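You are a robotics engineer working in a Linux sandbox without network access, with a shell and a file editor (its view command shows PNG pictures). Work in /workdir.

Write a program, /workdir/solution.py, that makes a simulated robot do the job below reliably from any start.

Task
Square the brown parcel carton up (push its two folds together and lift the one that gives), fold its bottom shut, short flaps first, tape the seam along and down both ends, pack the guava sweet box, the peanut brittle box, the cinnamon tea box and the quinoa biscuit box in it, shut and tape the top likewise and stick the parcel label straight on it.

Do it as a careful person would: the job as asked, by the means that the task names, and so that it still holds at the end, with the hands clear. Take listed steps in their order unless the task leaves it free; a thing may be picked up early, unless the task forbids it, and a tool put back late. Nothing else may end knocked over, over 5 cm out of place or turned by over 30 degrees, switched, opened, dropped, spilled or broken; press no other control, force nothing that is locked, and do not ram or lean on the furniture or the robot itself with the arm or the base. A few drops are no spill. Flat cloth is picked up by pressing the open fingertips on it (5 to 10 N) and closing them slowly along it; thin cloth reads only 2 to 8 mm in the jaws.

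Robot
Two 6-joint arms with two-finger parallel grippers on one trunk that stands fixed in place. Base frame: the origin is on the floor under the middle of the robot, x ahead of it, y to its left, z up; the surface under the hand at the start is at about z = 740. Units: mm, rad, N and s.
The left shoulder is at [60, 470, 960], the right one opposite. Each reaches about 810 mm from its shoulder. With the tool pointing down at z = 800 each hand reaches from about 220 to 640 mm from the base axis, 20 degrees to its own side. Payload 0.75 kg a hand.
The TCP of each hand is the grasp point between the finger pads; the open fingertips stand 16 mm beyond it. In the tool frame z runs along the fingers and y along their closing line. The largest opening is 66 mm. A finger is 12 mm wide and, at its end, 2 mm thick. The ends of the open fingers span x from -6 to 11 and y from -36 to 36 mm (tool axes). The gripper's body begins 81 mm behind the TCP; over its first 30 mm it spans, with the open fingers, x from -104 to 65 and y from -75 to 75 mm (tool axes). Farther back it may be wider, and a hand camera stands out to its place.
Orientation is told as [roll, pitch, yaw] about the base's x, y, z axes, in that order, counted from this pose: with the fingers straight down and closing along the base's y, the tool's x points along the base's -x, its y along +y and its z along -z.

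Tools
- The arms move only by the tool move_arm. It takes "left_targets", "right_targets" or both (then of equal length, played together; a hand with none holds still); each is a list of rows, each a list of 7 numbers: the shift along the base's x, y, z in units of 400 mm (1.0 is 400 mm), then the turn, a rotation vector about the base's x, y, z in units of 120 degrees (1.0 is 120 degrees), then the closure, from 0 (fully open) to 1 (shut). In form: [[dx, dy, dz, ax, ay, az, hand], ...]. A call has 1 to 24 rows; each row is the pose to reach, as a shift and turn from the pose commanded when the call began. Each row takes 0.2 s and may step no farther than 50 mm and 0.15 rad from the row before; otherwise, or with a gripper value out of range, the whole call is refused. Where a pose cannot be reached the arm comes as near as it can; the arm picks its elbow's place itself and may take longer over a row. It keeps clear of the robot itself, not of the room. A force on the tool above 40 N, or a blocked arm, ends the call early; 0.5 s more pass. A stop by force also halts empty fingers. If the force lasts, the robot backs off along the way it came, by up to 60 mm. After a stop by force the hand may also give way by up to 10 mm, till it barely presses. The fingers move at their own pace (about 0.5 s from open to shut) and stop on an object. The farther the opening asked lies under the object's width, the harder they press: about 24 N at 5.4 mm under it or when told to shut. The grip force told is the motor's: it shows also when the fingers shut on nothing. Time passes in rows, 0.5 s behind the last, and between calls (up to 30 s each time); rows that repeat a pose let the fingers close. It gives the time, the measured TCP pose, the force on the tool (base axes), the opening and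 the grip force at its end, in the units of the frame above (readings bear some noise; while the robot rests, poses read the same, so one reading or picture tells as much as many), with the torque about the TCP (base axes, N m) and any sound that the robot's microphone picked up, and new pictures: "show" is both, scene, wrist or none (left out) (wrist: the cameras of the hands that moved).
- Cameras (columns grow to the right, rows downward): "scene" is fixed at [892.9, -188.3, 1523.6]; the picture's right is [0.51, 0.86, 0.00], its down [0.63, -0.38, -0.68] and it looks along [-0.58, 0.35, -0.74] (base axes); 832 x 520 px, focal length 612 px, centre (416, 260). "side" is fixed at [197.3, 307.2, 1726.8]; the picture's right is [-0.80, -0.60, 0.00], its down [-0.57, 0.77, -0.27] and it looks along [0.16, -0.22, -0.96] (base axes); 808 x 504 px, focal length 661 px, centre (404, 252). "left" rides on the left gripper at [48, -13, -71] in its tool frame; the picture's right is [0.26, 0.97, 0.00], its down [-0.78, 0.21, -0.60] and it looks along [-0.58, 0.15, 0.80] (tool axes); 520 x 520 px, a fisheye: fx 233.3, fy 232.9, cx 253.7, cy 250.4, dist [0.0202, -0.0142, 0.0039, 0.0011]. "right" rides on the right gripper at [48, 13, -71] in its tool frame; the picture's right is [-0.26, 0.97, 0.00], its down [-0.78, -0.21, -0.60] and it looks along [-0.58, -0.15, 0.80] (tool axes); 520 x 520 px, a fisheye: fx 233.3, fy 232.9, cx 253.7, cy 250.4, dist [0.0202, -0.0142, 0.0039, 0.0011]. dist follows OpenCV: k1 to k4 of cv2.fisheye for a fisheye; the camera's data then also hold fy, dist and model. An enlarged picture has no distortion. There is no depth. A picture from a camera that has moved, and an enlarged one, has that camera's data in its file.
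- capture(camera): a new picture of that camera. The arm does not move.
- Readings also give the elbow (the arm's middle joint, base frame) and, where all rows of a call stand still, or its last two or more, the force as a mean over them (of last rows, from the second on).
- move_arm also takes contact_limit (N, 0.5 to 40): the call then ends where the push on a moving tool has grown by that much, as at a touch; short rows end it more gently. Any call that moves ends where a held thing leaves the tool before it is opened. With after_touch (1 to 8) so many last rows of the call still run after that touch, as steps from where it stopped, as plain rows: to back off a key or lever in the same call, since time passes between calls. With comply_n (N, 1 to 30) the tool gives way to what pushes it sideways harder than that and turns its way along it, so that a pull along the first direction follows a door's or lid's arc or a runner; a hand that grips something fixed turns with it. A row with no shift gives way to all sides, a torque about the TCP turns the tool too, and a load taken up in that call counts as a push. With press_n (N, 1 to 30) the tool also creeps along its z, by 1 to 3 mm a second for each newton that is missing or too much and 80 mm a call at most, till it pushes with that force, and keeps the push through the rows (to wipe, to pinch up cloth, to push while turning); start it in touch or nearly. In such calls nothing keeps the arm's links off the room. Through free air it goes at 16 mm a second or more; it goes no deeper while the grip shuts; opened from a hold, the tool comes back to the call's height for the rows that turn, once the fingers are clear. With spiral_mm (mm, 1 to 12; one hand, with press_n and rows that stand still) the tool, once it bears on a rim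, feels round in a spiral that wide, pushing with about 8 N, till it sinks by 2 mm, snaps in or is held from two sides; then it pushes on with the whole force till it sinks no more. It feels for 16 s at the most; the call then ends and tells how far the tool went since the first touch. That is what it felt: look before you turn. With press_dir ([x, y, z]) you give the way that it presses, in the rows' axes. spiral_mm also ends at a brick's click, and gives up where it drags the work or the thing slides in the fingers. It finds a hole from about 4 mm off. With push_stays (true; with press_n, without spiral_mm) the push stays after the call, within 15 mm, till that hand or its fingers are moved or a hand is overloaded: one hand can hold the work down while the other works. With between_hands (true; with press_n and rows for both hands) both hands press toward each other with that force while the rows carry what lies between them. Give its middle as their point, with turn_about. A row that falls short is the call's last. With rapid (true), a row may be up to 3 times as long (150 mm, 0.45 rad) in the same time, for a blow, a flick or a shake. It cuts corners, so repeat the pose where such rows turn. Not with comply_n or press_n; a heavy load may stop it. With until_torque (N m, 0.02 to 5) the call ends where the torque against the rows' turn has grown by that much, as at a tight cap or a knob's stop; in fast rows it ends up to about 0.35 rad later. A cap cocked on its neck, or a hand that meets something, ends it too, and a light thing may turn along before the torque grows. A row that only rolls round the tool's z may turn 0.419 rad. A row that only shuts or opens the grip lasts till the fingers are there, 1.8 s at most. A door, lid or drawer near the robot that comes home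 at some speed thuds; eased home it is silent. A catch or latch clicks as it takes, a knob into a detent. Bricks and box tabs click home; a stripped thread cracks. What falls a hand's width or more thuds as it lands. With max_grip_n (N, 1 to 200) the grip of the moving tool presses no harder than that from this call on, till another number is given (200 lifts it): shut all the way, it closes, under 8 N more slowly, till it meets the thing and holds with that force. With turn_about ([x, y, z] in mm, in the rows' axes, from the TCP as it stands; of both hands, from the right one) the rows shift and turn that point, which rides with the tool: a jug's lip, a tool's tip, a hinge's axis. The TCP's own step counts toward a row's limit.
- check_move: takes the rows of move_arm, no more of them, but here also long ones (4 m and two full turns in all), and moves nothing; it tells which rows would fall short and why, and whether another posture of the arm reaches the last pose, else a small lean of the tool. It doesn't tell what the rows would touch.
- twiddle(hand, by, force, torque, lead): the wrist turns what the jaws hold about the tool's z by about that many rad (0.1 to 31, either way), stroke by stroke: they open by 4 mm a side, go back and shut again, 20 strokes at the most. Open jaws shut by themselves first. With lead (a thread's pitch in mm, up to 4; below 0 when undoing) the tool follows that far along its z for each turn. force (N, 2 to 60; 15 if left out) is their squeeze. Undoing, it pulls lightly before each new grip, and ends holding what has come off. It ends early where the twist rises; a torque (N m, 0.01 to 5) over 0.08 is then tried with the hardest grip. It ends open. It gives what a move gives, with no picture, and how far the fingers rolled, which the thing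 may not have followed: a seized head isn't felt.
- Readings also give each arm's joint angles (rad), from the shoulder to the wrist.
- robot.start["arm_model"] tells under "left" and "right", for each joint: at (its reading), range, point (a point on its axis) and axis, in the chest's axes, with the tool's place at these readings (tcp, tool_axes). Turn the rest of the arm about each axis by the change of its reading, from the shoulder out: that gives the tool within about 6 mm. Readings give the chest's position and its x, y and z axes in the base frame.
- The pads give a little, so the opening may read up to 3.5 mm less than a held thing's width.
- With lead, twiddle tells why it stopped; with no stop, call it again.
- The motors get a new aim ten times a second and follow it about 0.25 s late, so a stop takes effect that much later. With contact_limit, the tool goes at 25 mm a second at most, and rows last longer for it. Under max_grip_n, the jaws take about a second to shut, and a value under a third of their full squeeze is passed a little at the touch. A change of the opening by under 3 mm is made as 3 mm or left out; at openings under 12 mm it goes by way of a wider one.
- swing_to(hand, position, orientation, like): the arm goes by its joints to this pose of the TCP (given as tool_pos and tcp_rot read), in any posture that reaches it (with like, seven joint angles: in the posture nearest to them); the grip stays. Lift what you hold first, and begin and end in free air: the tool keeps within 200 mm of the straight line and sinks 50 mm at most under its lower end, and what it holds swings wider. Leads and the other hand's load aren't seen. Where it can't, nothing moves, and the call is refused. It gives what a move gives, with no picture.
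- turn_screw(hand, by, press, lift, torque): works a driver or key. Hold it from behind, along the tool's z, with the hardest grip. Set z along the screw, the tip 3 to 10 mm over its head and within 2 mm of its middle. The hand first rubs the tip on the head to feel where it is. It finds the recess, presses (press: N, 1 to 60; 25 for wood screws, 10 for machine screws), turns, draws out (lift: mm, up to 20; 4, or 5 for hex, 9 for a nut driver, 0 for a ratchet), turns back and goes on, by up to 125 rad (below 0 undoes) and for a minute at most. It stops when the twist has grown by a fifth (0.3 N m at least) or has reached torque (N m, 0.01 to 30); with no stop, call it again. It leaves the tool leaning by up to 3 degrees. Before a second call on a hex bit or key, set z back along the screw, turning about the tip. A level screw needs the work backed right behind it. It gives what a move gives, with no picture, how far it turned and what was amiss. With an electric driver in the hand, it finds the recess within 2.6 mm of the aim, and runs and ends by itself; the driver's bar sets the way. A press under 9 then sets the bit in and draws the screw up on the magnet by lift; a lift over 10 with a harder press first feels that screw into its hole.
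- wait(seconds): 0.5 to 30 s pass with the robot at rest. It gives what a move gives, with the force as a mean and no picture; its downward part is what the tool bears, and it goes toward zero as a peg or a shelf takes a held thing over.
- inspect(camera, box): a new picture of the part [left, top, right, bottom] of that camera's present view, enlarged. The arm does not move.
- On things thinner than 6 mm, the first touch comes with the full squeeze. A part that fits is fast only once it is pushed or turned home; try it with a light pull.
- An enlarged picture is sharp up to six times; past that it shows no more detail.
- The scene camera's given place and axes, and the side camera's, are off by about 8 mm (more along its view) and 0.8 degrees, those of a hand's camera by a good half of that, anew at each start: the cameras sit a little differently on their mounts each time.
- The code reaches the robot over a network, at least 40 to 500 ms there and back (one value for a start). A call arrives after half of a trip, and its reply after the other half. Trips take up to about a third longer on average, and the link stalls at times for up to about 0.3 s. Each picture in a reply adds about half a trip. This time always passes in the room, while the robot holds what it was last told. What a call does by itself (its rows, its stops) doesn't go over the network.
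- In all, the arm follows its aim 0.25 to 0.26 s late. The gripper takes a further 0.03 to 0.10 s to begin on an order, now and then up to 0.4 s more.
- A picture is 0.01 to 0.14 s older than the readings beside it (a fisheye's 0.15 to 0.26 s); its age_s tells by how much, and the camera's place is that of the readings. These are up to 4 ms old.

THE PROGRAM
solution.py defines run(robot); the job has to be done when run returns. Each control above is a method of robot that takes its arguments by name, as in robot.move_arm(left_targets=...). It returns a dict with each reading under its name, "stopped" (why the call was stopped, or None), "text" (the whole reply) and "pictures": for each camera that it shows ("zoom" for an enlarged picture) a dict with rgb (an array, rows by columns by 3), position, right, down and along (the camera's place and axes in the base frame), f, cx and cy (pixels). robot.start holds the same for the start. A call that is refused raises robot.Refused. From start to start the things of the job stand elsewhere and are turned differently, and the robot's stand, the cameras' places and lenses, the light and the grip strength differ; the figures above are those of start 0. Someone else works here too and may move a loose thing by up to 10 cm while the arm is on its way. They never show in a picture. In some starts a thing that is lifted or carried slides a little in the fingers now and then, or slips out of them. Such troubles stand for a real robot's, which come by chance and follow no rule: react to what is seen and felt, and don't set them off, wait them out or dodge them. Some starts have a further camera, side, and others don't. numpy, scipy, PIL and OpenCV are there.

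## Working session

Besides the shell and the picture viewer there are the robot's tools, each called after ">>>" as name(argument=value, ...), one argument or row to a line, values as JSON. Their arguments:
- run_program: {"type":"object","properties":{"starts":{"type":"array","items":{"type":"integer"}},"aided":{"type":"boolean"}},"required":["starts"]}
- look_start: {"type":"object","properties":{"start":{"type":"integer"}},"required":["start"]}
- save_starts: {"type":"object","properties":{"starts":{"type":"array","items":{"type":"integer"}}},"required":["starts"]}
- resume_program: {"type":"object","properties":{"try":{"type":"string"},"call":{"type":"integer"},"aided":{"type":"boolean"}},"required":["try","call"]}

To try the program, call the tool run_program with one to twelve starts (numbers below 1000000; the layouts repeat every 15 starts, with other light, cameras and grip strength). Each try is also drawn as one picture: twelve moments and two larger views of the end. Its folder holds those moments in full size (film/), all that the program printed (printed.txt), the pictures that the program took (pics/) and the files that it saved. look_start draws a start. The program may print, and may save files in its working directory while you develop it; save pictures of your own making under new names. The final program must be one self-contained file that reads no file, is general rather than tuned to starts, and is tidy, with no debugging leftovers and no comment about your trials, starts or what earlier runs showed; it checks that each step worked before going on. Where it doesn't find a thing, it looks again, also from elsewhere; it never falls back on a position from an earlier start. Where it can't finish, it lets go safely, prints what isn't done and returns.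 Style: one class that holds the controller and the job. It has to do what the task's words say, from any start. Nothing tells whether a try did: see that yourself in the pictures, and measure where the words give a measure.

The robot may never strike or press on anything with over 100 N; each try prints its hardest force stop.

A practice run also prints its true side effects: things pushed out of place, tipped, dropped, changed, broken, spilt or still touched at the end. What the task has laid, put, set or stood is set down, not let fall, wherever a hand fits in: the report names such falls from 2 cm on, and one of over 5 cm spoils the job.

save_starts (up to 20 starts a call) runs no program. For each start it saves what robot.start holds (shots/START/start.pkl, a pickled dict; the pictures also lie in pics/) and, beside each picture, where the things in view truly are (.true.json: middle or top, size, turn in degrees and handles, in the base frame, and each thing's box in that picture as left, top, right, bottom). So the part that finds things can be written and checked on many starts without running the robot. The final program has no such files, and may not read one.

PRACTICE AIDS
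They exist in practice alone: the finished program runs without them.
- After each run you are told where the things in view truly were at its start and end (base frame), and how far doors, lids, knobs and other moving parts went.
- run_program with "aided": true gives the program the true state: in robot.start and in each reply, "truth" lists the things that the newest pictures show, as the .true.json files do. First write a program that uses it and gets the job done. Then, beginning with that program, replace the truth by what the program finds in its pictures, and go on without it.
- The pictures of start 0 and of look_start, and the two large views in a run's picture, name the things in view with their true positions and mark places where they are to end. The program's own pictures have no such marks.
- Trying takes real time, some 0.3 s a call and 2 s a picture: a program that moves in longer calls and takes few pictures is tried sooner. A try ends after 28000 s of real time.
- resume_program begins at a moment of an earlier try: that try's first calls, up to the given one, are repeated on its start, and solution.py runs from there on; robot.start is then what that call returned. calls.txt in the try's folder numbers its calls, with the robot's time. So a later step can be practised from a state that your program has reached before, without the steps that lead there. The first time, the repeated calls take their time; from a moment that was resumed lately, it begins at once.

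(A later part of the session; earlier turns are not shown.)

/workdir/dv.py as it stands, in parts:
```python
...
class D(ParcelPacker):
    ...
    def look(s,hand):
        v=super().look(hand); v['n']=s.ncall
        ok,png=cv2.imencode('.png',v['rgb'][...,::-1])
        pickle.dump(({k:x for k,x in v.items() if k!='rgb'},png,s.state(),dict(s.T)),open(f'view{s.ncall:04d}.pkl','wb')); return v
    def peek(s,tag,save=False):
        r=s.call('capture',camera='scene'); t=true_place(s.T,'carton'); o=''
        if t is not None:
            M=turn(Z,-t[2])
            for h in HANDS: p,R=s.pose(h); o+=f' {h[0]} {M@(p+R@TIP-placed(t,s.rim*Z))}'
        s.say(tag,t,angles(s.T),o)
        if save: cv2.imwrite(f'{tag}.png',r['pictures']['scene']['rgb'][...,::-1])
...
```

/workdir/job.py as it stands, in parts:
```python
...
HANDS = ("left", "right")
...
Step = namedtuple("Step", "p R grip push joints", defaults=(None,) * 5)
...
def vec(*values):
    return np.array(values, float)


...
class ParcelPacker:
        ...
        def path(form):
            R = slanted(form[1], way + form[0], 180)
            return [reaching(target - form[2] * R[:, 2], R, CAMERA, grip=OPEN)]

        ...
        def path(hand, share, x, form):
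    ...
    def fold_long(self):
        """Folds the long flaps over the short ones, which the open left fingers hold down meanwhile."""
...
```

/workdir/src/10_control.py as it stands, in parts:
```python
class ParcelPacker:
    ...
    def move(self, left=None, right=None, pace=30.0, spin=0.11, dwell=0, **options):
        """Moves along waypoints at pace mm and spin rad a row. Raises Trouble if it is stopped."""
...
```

```bash
cd /workdir; for k in 5 8 10; do grep -hE "fold_long|push_flap" runs/068_start$k/moves.txt | sed 's/  */ /g; s/\[ /[/g; s/ w 0.0//g' | cut -c1-200; tail -5 runs/068_start$k/log.txt | head -2 | cut -c1-170; ls runs/068_start$k/s06*; done; tail -5 runs/068_start6/log.txt | cut -c1-150
```

```text
160 fold_long 1203 | l [44.1 0.6 25.2] lag [-0.2 0.7 1.3] F [0.3 0.1 1.7] w 66.0 
161 fold_long 1204 | l [45.4 1.3 -20.4] lag [-1.5 1.4 -4.4] F [-0. 0.1 2.6] w 63.6 
162 push_flap 1184 | l [44.2 1.5 -21.5] lag [-2.6 1.5 -5.5] F [-1.5 1. 0.8] w 63.7 | r [-77.8 -62. 64.1] lag [2.2 -0. 2. ] F [-1.9 -8.3 0. ] 
163 push_flap 1184 | l [43. 3.7 -23.3] lag [-3.7 3.7 -7.4] F [2.9 2.6 -0.4] w 63.1 | r [-66.6 -61.9 62.6] lag [2.7 -0. 1.9] F [-6.3 -5.5 2.9] 
164 push_flap 1184 | l [43. 4.1 -23.6] lag [-3.6 4.1 -7.7] F [5.4 1. 2.1] w 62.5 | r [-57.5 -62.9 55.6] lag [1.7 -0.8 -1.8] F [-5.5 -9.9 2.5] 
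165 push_flap 1184 | l [43.4 5. -24. ] lag [-3.2 5. -8.1] F [2.8 2.3 -0.1] w 62.6 | r [-58.1 -60.8 52.7] lag [-7.5 1.2 0.9] F [-5.9 0.7 4. ] 
166 push_flap 1184 | l [45.5 7.1 -24.1] lag [-1.3 7.1 -8.1] F [3.4 2.9 0. ] w 62.8 | r [-62.4 -58.9 32.6] lag [-22.5 3. -8.9] F [-6.8 -4.4 2.1] 
167 push_flap 1184 | l [46.5 9.5 -24.3] lag [-0.3 9.5 -8.4] F [2.6 2.3 0.2] w 62.9 | r [-63.6 -55.8 25. ] lag [-30.5 5.9 -4. ] F [-6.1 0. 4.5] 
168 push_flap 1184 | l [46.9 10.2 -24.3] lag [0.1 10.1 -8.3] F [0.7 2.5 -2.4] w 62.9 | r [-64.7 -54.4 11.7] lag [-35.6 7.2 -4.4] F [-5.7 -0.3 4.1] 
169 push_flap 1184 | l [47.4 10.5 -24.1] lag [0.6 10.4 -8.1] F [0.2 4. -2.2] w 62.6 | r [-65.1 -53.1 4.7] lag [-36.5 8.5 1.7] F [-5.5 -0.8 7.5] 
170 fold_long 1206 | r [-63.7 -57.3 -10.8] lag [-35.2 4.5 -13.6] F [-4.8 -3.1 7.7] 
171 fold_long 1208 | l [47.4 6.7 -24.4] lag [0.6 6.6 -8.4] F [5.2 -0.3 2.1] w 45.8 
172 fold_long 1209 | l [37.2 -0.4 107.2] lag [-0.9 -0.5 -1.5] F [-0.5 0.1 -4.1] w 46.6 
173 fold_long 1210 | l [90.8 -14.8 64.9] lag [-0.3 0.2 3. ] F [9.2 -1.2 1.4] 
174 push_flap 1184 | l [79.4 -14.5 59.5] lag [-0.5 0.5 -2.5] F [12. -0.6 0.1] | r [-22.7 -70.2 -28. ] lag [5.3 -7.6 -30.4] F [-0.2 -2.4 1.6] 
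175 push_flap 1184 | l [65. -17.6 56.5] lag [-4. -2.8 -4.2] F [10.8 -0.6 -0.2] | r [-4.2 -75.3 -28.4] lag [23.5 -12.5 -30.8] F [-0.4 -4.9 1.7] 
176 push_flap 1184 | l [53.6 -17.8 51.7] lag [-5.2 -3. -5.8] F [10.7 -0.7 0.5] | r [-3. -76.3 -29.1] lag [24.7 -13.4 -31.5] F [-0.7 0.7 1.1] 
177 push_flap 1184 | l [45.3 -17.1 44.9] lag [-4.9 -2.3 -6.9] F [9.7 -1.7 0. ] | r [-3.6 -76.3 -30.8] lag [24.1 -13.3 -33.1] F [-0.3 -1.3 2.7] 
178 push_flap 1184 | l [35.4 -16.1 36.5] lag [-3.9 -1.3 -5.3] F [8.8 -0.7 0.7] | r [-10.9 -74.3 -30.4] lag [16.9 -11.5 -32.7] F [-0.5 -1. 1.1] 
179 push_flap 1184 | l [32.1 -17.2 34.3] lag [-0.7 -2.4 5.3] F [8.7 -2.8 7.5] | r [-16.6 -72.5 -30.3] lag [11.3 -9.7 -32.6] F [-1. -1.1 2. ] 
180 push_flap 1184 | l [32.4 -18.3 32.3] lag [3.2 -3.3 16.4] F [8.1 -1.3 15.5] | r [-22.4 -70.9 -31. ] lag [5.6 -8.2 -33.3] F [-0.3 -1.2 0.6] 
 146   loca carton 0 [421.5 272.   -9. ] moved [-2.2 -3.  -0.5] err [-0.8  1.  -0.9] q69 s98 wall 87/87 b:74,74,0,0 t:?,0,1,?
 157   loca carton 0 [417.5 262.  -11. ] moved [2.5 4.  1. ] err [-0.5  1.  -0.7] q70 s98 wall 87/87 b:74,74,-0,0 t:?,0,1,?
runs/068_start5/s06_142.ck
146 fold_long 1203 | l [42.9 1.7 24.6] lag [-1.3 1.7 0.7] F [0.8 -0.3 3. ] w 65.9 
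147 fold_long 1204 | l [45.8 1.9 -20.3] lag [-1.1 1.9 -4.3] F [0.8 -0.8 2.4] w 64.0 
148 push_flap 1184 | l [44. 2.6 -22.8] lag [-2.7 2.5 -6.8] F [-1.2 1.7 -0.2] w 64.3 | r [-77.8 -61.5 63.3] lag [2.2 0.4 1.3] F [-2.3 -6.9 -1.1] 
149 push_flap 1184 | l [43.4 4.3 -23.2] lag [-3.3 4.1 -7.2] F [1.5 1.5 0.2] w 63.7 | r [-65.5 -61.7 64.2] lag [3.8 0.2 3.5] F [-5.1 2.5 3.3] 
150 push_flap 1184 | l [42.7 4.5 -23.6] lag [-3.9 4.4 -7.6] F [4.6 0.5 0.8] w 63.7 | r [-63.2 -61. 59.8] lag [-3.8 0.9 2.3] F [-6. 0.3 4. ] 
151 push_flap 1184 | l [43.1 5.6 -24.2] lag [-3.5 5.5 -8.3] F [3.4 1.6 -0.9] w 63.4 | r [-62.5 -60.7 47.5] lag [-11.8 1.2 -4.1] F [-5.4 -0.5 4.9] 
152 push_flap 1184 | l [44.3 7.9 -24.3] lag [-2.4 7.8 -8.3] F [0.5 3.9 -0.1] w 63.7 | r [-62.6 -58.5 35.5] lag [-22.7 3.4 -6.1] F [-6.6 -1. 4.7] 
153 push_flap 1184 | l [45.7 9. -24.4] lag [-1.1 8.8 -8.4] F [0.5 2.6 -1.9] w 64.0 | r [-63.5 -56.8 25.4] lag [-30.4 5. -3.5] F [-5.9 -2.6 4.7] 
154 push_flap 1184 | l [46.6 9.6 -24. ] lag [-0.2 9.5 -8. ] F [2.1 0.9 -0.4] w 64.3 | r [-63.2 -55.3 11.8] lag [-34.1 6.4 -4.2] F [-4.9 2.1 4. ] 
155 push_flap 1184 | l [47. 9.9 -23.9] lag [0.2 9.8 -7.9] F [2.5 1.8 -1.4] w 64.3 | r [-62.4 -54.5 4. ] lag [-33.9 7.2 1. ] F [-5.4 -0.2 7.3] 
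156 fold_long 1206 | r [-53.3 -63.1 -22.8] lag [-24.8 -1. -25.3] F [-3.1 0.7 2.5] 
157 fold_long 1208 | l [45.9 6.5 -24.5] lag [-0.9 6.4 -8.5] F [-0. 1.1 -0.1] w 45.8 
158 fold_long 1209 | l [38.1 2.5 107.2] lag [-0.1 2.5 -1.5] F [0.7 -0.6 -3.5] w 46.4 
159 fold_long 1210 | l [91.3 -15.1 66.7] lag [0.2 -0.1 4.7] F [9.9 -1.7 1.3] 
160 push_flap 1184 | l [79.7 -14.3 60.3] lag [-0.2 0.7 -1.7] F [13.3 -1.5 0.8] | r [-24.3 -71.6 -29.4] lag [3.8 -8.9 -31.7] F [-0.9 -8.9 1.9] 
161 push_flap 1184 | l [66.1 -16. 57.2] lag [-3. -1.1 -3.4] F [10.7 0.1 0.9] | r [-4.9 -76.4 -28.7] lag [22.9 -13.5 -31.1] F [-0.8 -5.7 2.2] 
162 push_flap 1184 | l [55.2 -15.9 51.9] lag [-3.8 -1. -5.6] F [10.7 0.7 0.6] | r [-4.4 -76.7 -29.3] lag [23.3 -13.8 -31.6] F [-1.9 -7.9 1.3] 
163 push_flap 1184 | l [46.2 -15.5 45.6] lag [-4. -0.7 -6.2] F [10.6 -0.4 0. ] | r [-5. -76.5 -29.7] lag [22.8 -13.5 -32. ] F [-1.1 -10.2 1.2] 
164 push_flap 1184 | l [35.4 -14.9 35.4] lag [-3.9 -0. -6.4] F [10.3 -1.2 -0.1] | r [-10.7 -73.9 -29.6] lag [17.1 -11. -31.9] F [0. -1.9 1.7] 
165 push_flap 1184 | l [32.3 -16.1 33. ] lag [-0.6 -1.2 4. ] F [8.7 -2. 6.5] | r [-15.9 -73. -30.7] lag [12. -10.2 -33. ] F [-0.5 -4.1 1.2] 
166 push_flap 1184 | l [32.6 -16.7 31.5] lag [3.4 -1.8 15.6] F [8. -1.5 14.3] | r [-23.2 -70.8 -29.5] lag [4.8 -8.1 -31.8] F [-1. -3.5 1.4] 
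 133   loca carton 0 [426.2 271.2  -9. ] moved [-1.5 -2.  -1.6] err [ 1.3  2.  -1.4] q66 s97 wall 87/87 b:74,75,0,0 t:?,-0,1,?
 143   loca carton 0 [415.5 255.  -12.2] moved [ 0.5 -3.  -0.2] err [ 0.7  0.3 -0.5] q64 s97 wall 87/87 b:74,75,0,0 t:?,-0,1,?
runs/068_start8/s06_129.ck
133 fold_long 1203 | l [44.2 -1.4 24.4] lag [-0. -1.4 0.5] F [1. -0. 2.6] w 66.0 
134 fold_long 1204 | l [45. 0.2 -20.3] lag [-2. 0.1 -4.3] F [0.5 -0.2 3.6] w 63.4 
135 push_flap 1184 | l [44.8 0.9 -20.6] lag [-2.1 0.9 -4.6] F [1.1 0.4 3.1] w 63.2 | r [-78.1 -63.2 62.5] lag [1.9 -1.2 0.5] F [-3.1 -9.5 -0.3] 
136 push_flap 1184 | l [43.5 3.1 -23. ] lag [-3.2 3.1 -7. ] F [4.3 -0.3 0.7] w 63.0 | r [-64.8 -63.4 62.3] lag [4.4 -1.3 1.6] F [-5.4 -8.2 1.6] 
137 push_flap 1184 | l [42.4 4.4 -24.6] lag [-4.2 4.4 -8.6] F [2.5 2.5 -1.9] w 62.8 | r [-61.2 -61.8 57.9] lag [-1.9 0.2 0.4] F [-6.6 -6.5 2.1] 
138 push_flap 1184 | l [42.4 6.1 -25. ] lag [-4.2 6. -9.1] F [2.1 3.1 -1.9] w 63.1 | r [-58.1 -61.1 50.5] lag [-7.4 0.9 -1.1] F [-6.6 -7.9 2. ] 
139 push_flap 1184 | l [44.2 8.8 -24.7] lag [-2.4 8.7 -8.8] F [0.6 3.2 -3.3] w 63.1 | r [-60.2 -57.3 39.4] lag [-20.3 4.5 -2.3] F [-8.1 -8.2 3.2] 
140 push_flap 1184 | l [47.1 11.1 -24.8] lag [0.4 11.1 -8.8] F [0.8 1.8 -1.7] w 63.4 | r [-61.9 -57. 18.1] lag [-28.8 4.9 -10.8] F [-5.9 -8.5 4.2] 
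141 push_flap 1184 | l [48.5 12. -24.9] lag [1.7 11.9 -9. ] F [6.4 1.1 -1.2] w 63.4 | r [-61.5 -53.7 12.3] lag [-32.5 8. -3.7] F [-5.1 -1.2 5.4] 
142 push_flap 1184 | l [49.3 12. -24.7] lag [2.4 11.9 -8.7] F [7.3 -0.4 -0.4] w 63.1 | r [-61.8 -53.6 5.2] lag [-33.3 8. 2.1] F [-5.6 -1.6 7.6] 
143 fold_long 1206 | r [-59.1 -58.8 -23.3] lag [-30.5 3.3 -25.8] F [-4.3 -5.3 3.7] 
144 fold_long 1208 | l [46.7 8.7 -24.7] lag [-0.1 8.5 -8.8] F [2.2 1.4 -0.1] w 45.4 
145 fold_long 1209 | l [37.5 2.1 107.7] lag [-0.7 2. -1. ] F [0.8 -0.7 -2.8] w 45.8 
146 fold_long 1210 | l [91.5 -14.2 63.9] lag [0.4 0.8 1.9] F [11. 0.5 0.7] 
147 push_flap 1184 | l [80.5 -14.3 60.4] lag [0.6 0.6 -1.6] F [10.6 -0.6 0.2] | r [-24.2 -70.5 -30.4] lag [3.9 -7.7 -32.7] F [-2.4 -6.8 1.3] 
148 push_flap 1184 | l [64.3 -17.4 56.6] lag [-4.9 -2.5 -4. ] F [8.1 -1.2 -0.3] | r [-4.8 -76.7 -31.1] lag [23. -13.8 -33.4] F [-1.7 -7.7 0.9] 
149 push_flap 1184 | l [52.5 -16.9 53.4] lag [-6.4 -2.1 -4. ] F [8.9 -0.9 0.4] | r [-3.7 -77.6 -33. ] lag [24.1 -14.6 -35.2] F [0.1 3.3 -0.3] 
150 push_flap 1184 | l [44.2 -15.9 46.9] lag [-6.1 -1.2 -4.9] F [8.7 -1.6 0.5] | r [-4.4 -77.4 -32.8] lag [23.3 -14.4 -35.1] F [0.9 -0.8 0.6] 
151 push_flap 1184 | l [35.7 -15.3 35.3] lag [-3.5 -0.6 -6.5] F [8.8 -1.6 -0.2] | r [-12.7 -75. -33.3] lag [15.3 -12. -35.5] F [-1.1 -5.8 1.1] 
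152 push_flap 1184 | l [32. -17.2 32.9] lag [-0.9 -2.3 4. ] F [8.1 -1.4 6.6] | r [-18.4 -71.8 -29.6] lag [9.6 -9. -31.8] F [-1.6 -8.4 1.3] 
153 push_flap 1184 | l [31.8 -17.9 31. ] lag [2.7 -2.9 15.2] F [6.9 -1.6 14.6] | r [-22.5 -70. -29.8] lag [5.6 -7.3 -32. ] F [-0.4 -0.1 0.9] 
154 push_flap 1184 | l [39. -15.5 29.1] lag [9.7 -0.3 26.5] F [4.1 0.2 31. ] | r [-26.4 -69.2 -31.1] lag [1.8 -6.5 -33.3] F [0.1 2.1 1. ] 
 126 == 6 fold the bottom's long flaps t=292/353
 130   loca carton 0 [423.5 265.8  -9. ] moved [-2.  -3.8 -0.5] err [ 2.4  0.8 -0.3] q70 s98 wall 87/87 b:73,73,0,0 t:?,0,1,?
runs/068_start10/s06_126.ck
  34   loca carton 0 [406.2 257.8  31.5] moved [ 1.2  2.5 -0.5] err [0.2 3.1 0.1] q80 s98 wall 2/? b:0,?,0,0 t:0,?,0,0
  34   slide [406.2 257.8  31.5] [405. 220.   5.]
  34 TROUBLE the left hand has no room for its next move [('square', 961), ('slide', 82), ('slide', 983)]
  34 FAILED square the carton 
  34 END stage 1 t=75
```

```bash
cd /workdir; cat > solution.py <<'E'
import sys; sys.path.insert(0,'/workdir')
from dv import *
class E(D):
    def push_flap(s, hand, arc, share, down):
        s.peek('w',True)
        for i,step in enumerate(arc[:5]):
            s.move(**{hand: step, HANDS[hand == "left"]: Step(push=-share * step.push * vec(1, 1, 0) - down * Z)}, pace=6)
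            s.peek(f'n{i}',True)
        s.look('left'); s.look('right')
        raise KeyError
def run(robot):
    d=E(robot,'s06')
    try: d.fold_long()
    except KeyError: pass
E
```

```text
(no output)
```

>>> resume_program(
  try="068_start10",
  call=126,
  aided=true,
)

```text
start 10: the program ran to its end; ended at 314 s after 21 calls; force stops 0; side effects: parcel front bottom is still touched; parcel left bottom is still touched; parcel right bottom is still touched; picture: runs/069_start10/film.png
truly, at the start (base frame, mm): guava sweet box middle [415.0, -50.0, 768.0], turned -85.0 degrees; brown parcel carton inside top [499.0, 308.0, 818.0], turned -96.0 degrees; peanut brittle box middle [425.0, -162.0, 766.0], turned -85.0 degrees; cinnamon tea box middle [501.0, -43.0, 769.0], turned -85.0 degrees; quinoa biscuit box middle [510.0, -154.0, 767.0], turned -85.0 degrees; parcel label middle [624.0, -91.0, 815.0], turned -74.0 degrees; brown parcel carton front bottom flap middle [455.0, 313.0, 742.0], turned to 0.0 degrees (shut 90.0, open 0.0); brown parcel carton left bottom flap middle [462.0, 347.0, 748.0], turned to 0.0 degrees (shut 90.0, open 0.0); brown parcel carton back bottom flap middle [439.0, 163.0, 751.0], turned to 0.0 degrees (shut 90.0, open 0.0); brown parcel carton right bottom flap middle [440.0, 128.0, 744.0], turned to -0.0 degrees (shut 90.0, open 0.0); brown parcel carton left wall middle [547.0, 338.0, 748.0], turned to 2.0 degrees (shut 90.0, open 0.0); brown parcel carton back wall middle [528.0, 154.0, 751.0], turned to 178.0 degrees (shut 90.0, open 0.0); brown parcel carton right wall middle [524.0, 119.0, 744.0], turned to 2.0 degrees (shut 90.0, open 0.0); brown parcel carton left top flap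 middle [631.0, 330.0, 748.0], turned to 0.0 degrees (shut 90.0, open 0.0); brown parcel carton front top flap middle [631.0, 294.0, 742.0], turned to 0.0 degrees (shut 90.0, open 0.0); brown parcel carton back top flap middle [616.0, 145.0, 751.0], turned to 0.0 degrees (shut 90.0, open 0.0)
truly, at the end (base frame, mm): brown parcel carton middle [345.0, 253.0, 887.0], turned -86.0 degrees; guava sweet box middle [415.0, -50.0, 768.0], turned -85.0 degrees; brown parcel carton inside top [427.0, 258.0, 921.0], turned -86.0 degrees; peanut brittle box middle [425.0, -162.0, 766.0], turned -85.0 degrees; cinnamon tea box middle [501.0, -43.0, 769.0], turned -85.0 degrees; quinoa biscuit box middle [510.0, -154.0, 767.0], turned -85.0 degrees; parcel label middle [624.0, -91.0, 815.0], turned -74.0 degrees; brown parcel carton front bottom flap middle [360.0, 252.0, 974.0], turned to 5.8 degrees (shut 90.0, open 0.0); brown parcel carton back wall middle [496.0, 270.0, 867.0], turned to 87.5 degrees (shut 90.0, open 0.0); brown parcel carton back bottom flap middle [507.0, 270.0, 955.0], turned to 0.9 degrees (shut 90.0, open 0.0); brown parcel carton left bottom flap middle [422.0, 336.0, 915.0], turned to 104.4 degrees (shut 90.0, open 0.0); brown parcel carton right bottom flap middle [430.0, 187.0, 915.0], turned to 101.3 degrees (shut 90.0, open 0.0); brown parcel carton left wall middle [413.0, 373.0, 878.0], turned to 92.5 degrees (shut 90.0, open 0.0); brown parcel carton right wall middle [429.0, 150.0, 875.0], turned to 92.5 degrees (shut 90.0, open 0.0); brown parcel carton back top flap middle [484.0, 271.0, 779.0], turned to 1.9 degrees (shut 90.0, open 0.0); brown parcel carton left top flap middle [402.0, 374.0, 794.0], turned to -0.0 degrees (shut 90.0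, open 0.0)
truly, parts that move: brown parcel carton front bottom flap turns from 90 (shut) to 0 (open) degrees: 0 at the start, 0 to 9.8 on the way, 5.8 at the end; brown parcel carton left bottom flap turns from 90 (shut) to 0 (open) degrees: 0 at the start, 0 to 139.9 on the way, 104.4 at the end; brown parcel carton back bottom flap turns from 90 (shut) to 0 (open) degrees: 0 at the start, -5 to 1.1 on the way, 0.9 at the end; brown parcel carton right bottom flap turns from 90 (shut) to 0 (open) degrees: -0 at the start, -0.1 to 139.9 on the way, 101.3 at the end; brown parcel carton left wall turns from 90 (shut) to 0 (open) degrees: 2 at the start, 2 to 135 on the way, 92.5 at the end; brown parcel carton back wall turns from 90 (shut) to 0 (open) degrees: 178 at the start, 45 to 178 on the way, 87.5 at the end; brown parcel carton right wall turns from 90 (shut) to 0 (open) degrees: 2 at the start, 2 to 135 on the way, 92.5 at the end; brown parcel carton left top flap turns from 90 (shut) to 0 (open) degrees: 0 at the start, 0 to 0 on the way, -0 at the end
resume /workdir/runs/068_start10/s06_126.ck
 130   loca carton 0 [423.8 265.8  -9.1] moved [-1.8 -3.8 -0.6] err [ 2.7  0.8 -0.4] q70 s98 wall 87/87 b:73,73,0,0 t:?,0,1,1
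 135 w [423.1 267.5  -7.3] wall 88/88 b:106,98,0,1 t:-0,?,?,2  l [ 45.8  -2.6 -20.2] r [-97.7 -60.7  63.8]
 137 n0 [423.  268.5  -7.1] wall 88/88 b:106,98,2,1 t:-0,?,?,1  l [ 46.1  -2.3 -20.8] r [-78.3 -62.1  64.2]
 139 n1 [420.5 265.6  -3.2] wall 89/89 b:105,100,10,1 t:-0,?,?,1  l [ 47.3  -0.7 -22.7] r [-67.3 -55.8  62.5]
 141 n2 [418.5 258.    3.3] wall 92/92 b:106,101,8,1 t:-0,?,?,1  l [ 49.2   2.  -23.3] r [-65.8 -40.6  58.5]
 143 n3 [418.6 258.5   3.6] wall 92/92 b:105,101,8,1 t:-0,?,?,1  l [ 49.1   2.6 -23.6] r [-65.2 -39.2  50.9]
 145 n4 [420.9 261.4   4.1] wall 92/92 b:104,101,6,1 t:-0,?,?,2  l [ 49.    2.5 -24.8] r [-69.  -37.7  39.2]
```

```bash
cd /workdir; python3 - <<'E'
import cv2,numpy as np
ims=[cv2.imread(f'runs/069_start10/{t}.png') for t in ('w','n1','n2','n4')]
ims=[cv2.resize(i[40:440,250:650],None,fx=1.3,fy=1.3) for i in ims]
cv2.imwrite('v/m.png',np.vstack([np.hstack(ims[:2]),np.hstack(ims[2:])]))
E
```

```text
(no output)
```

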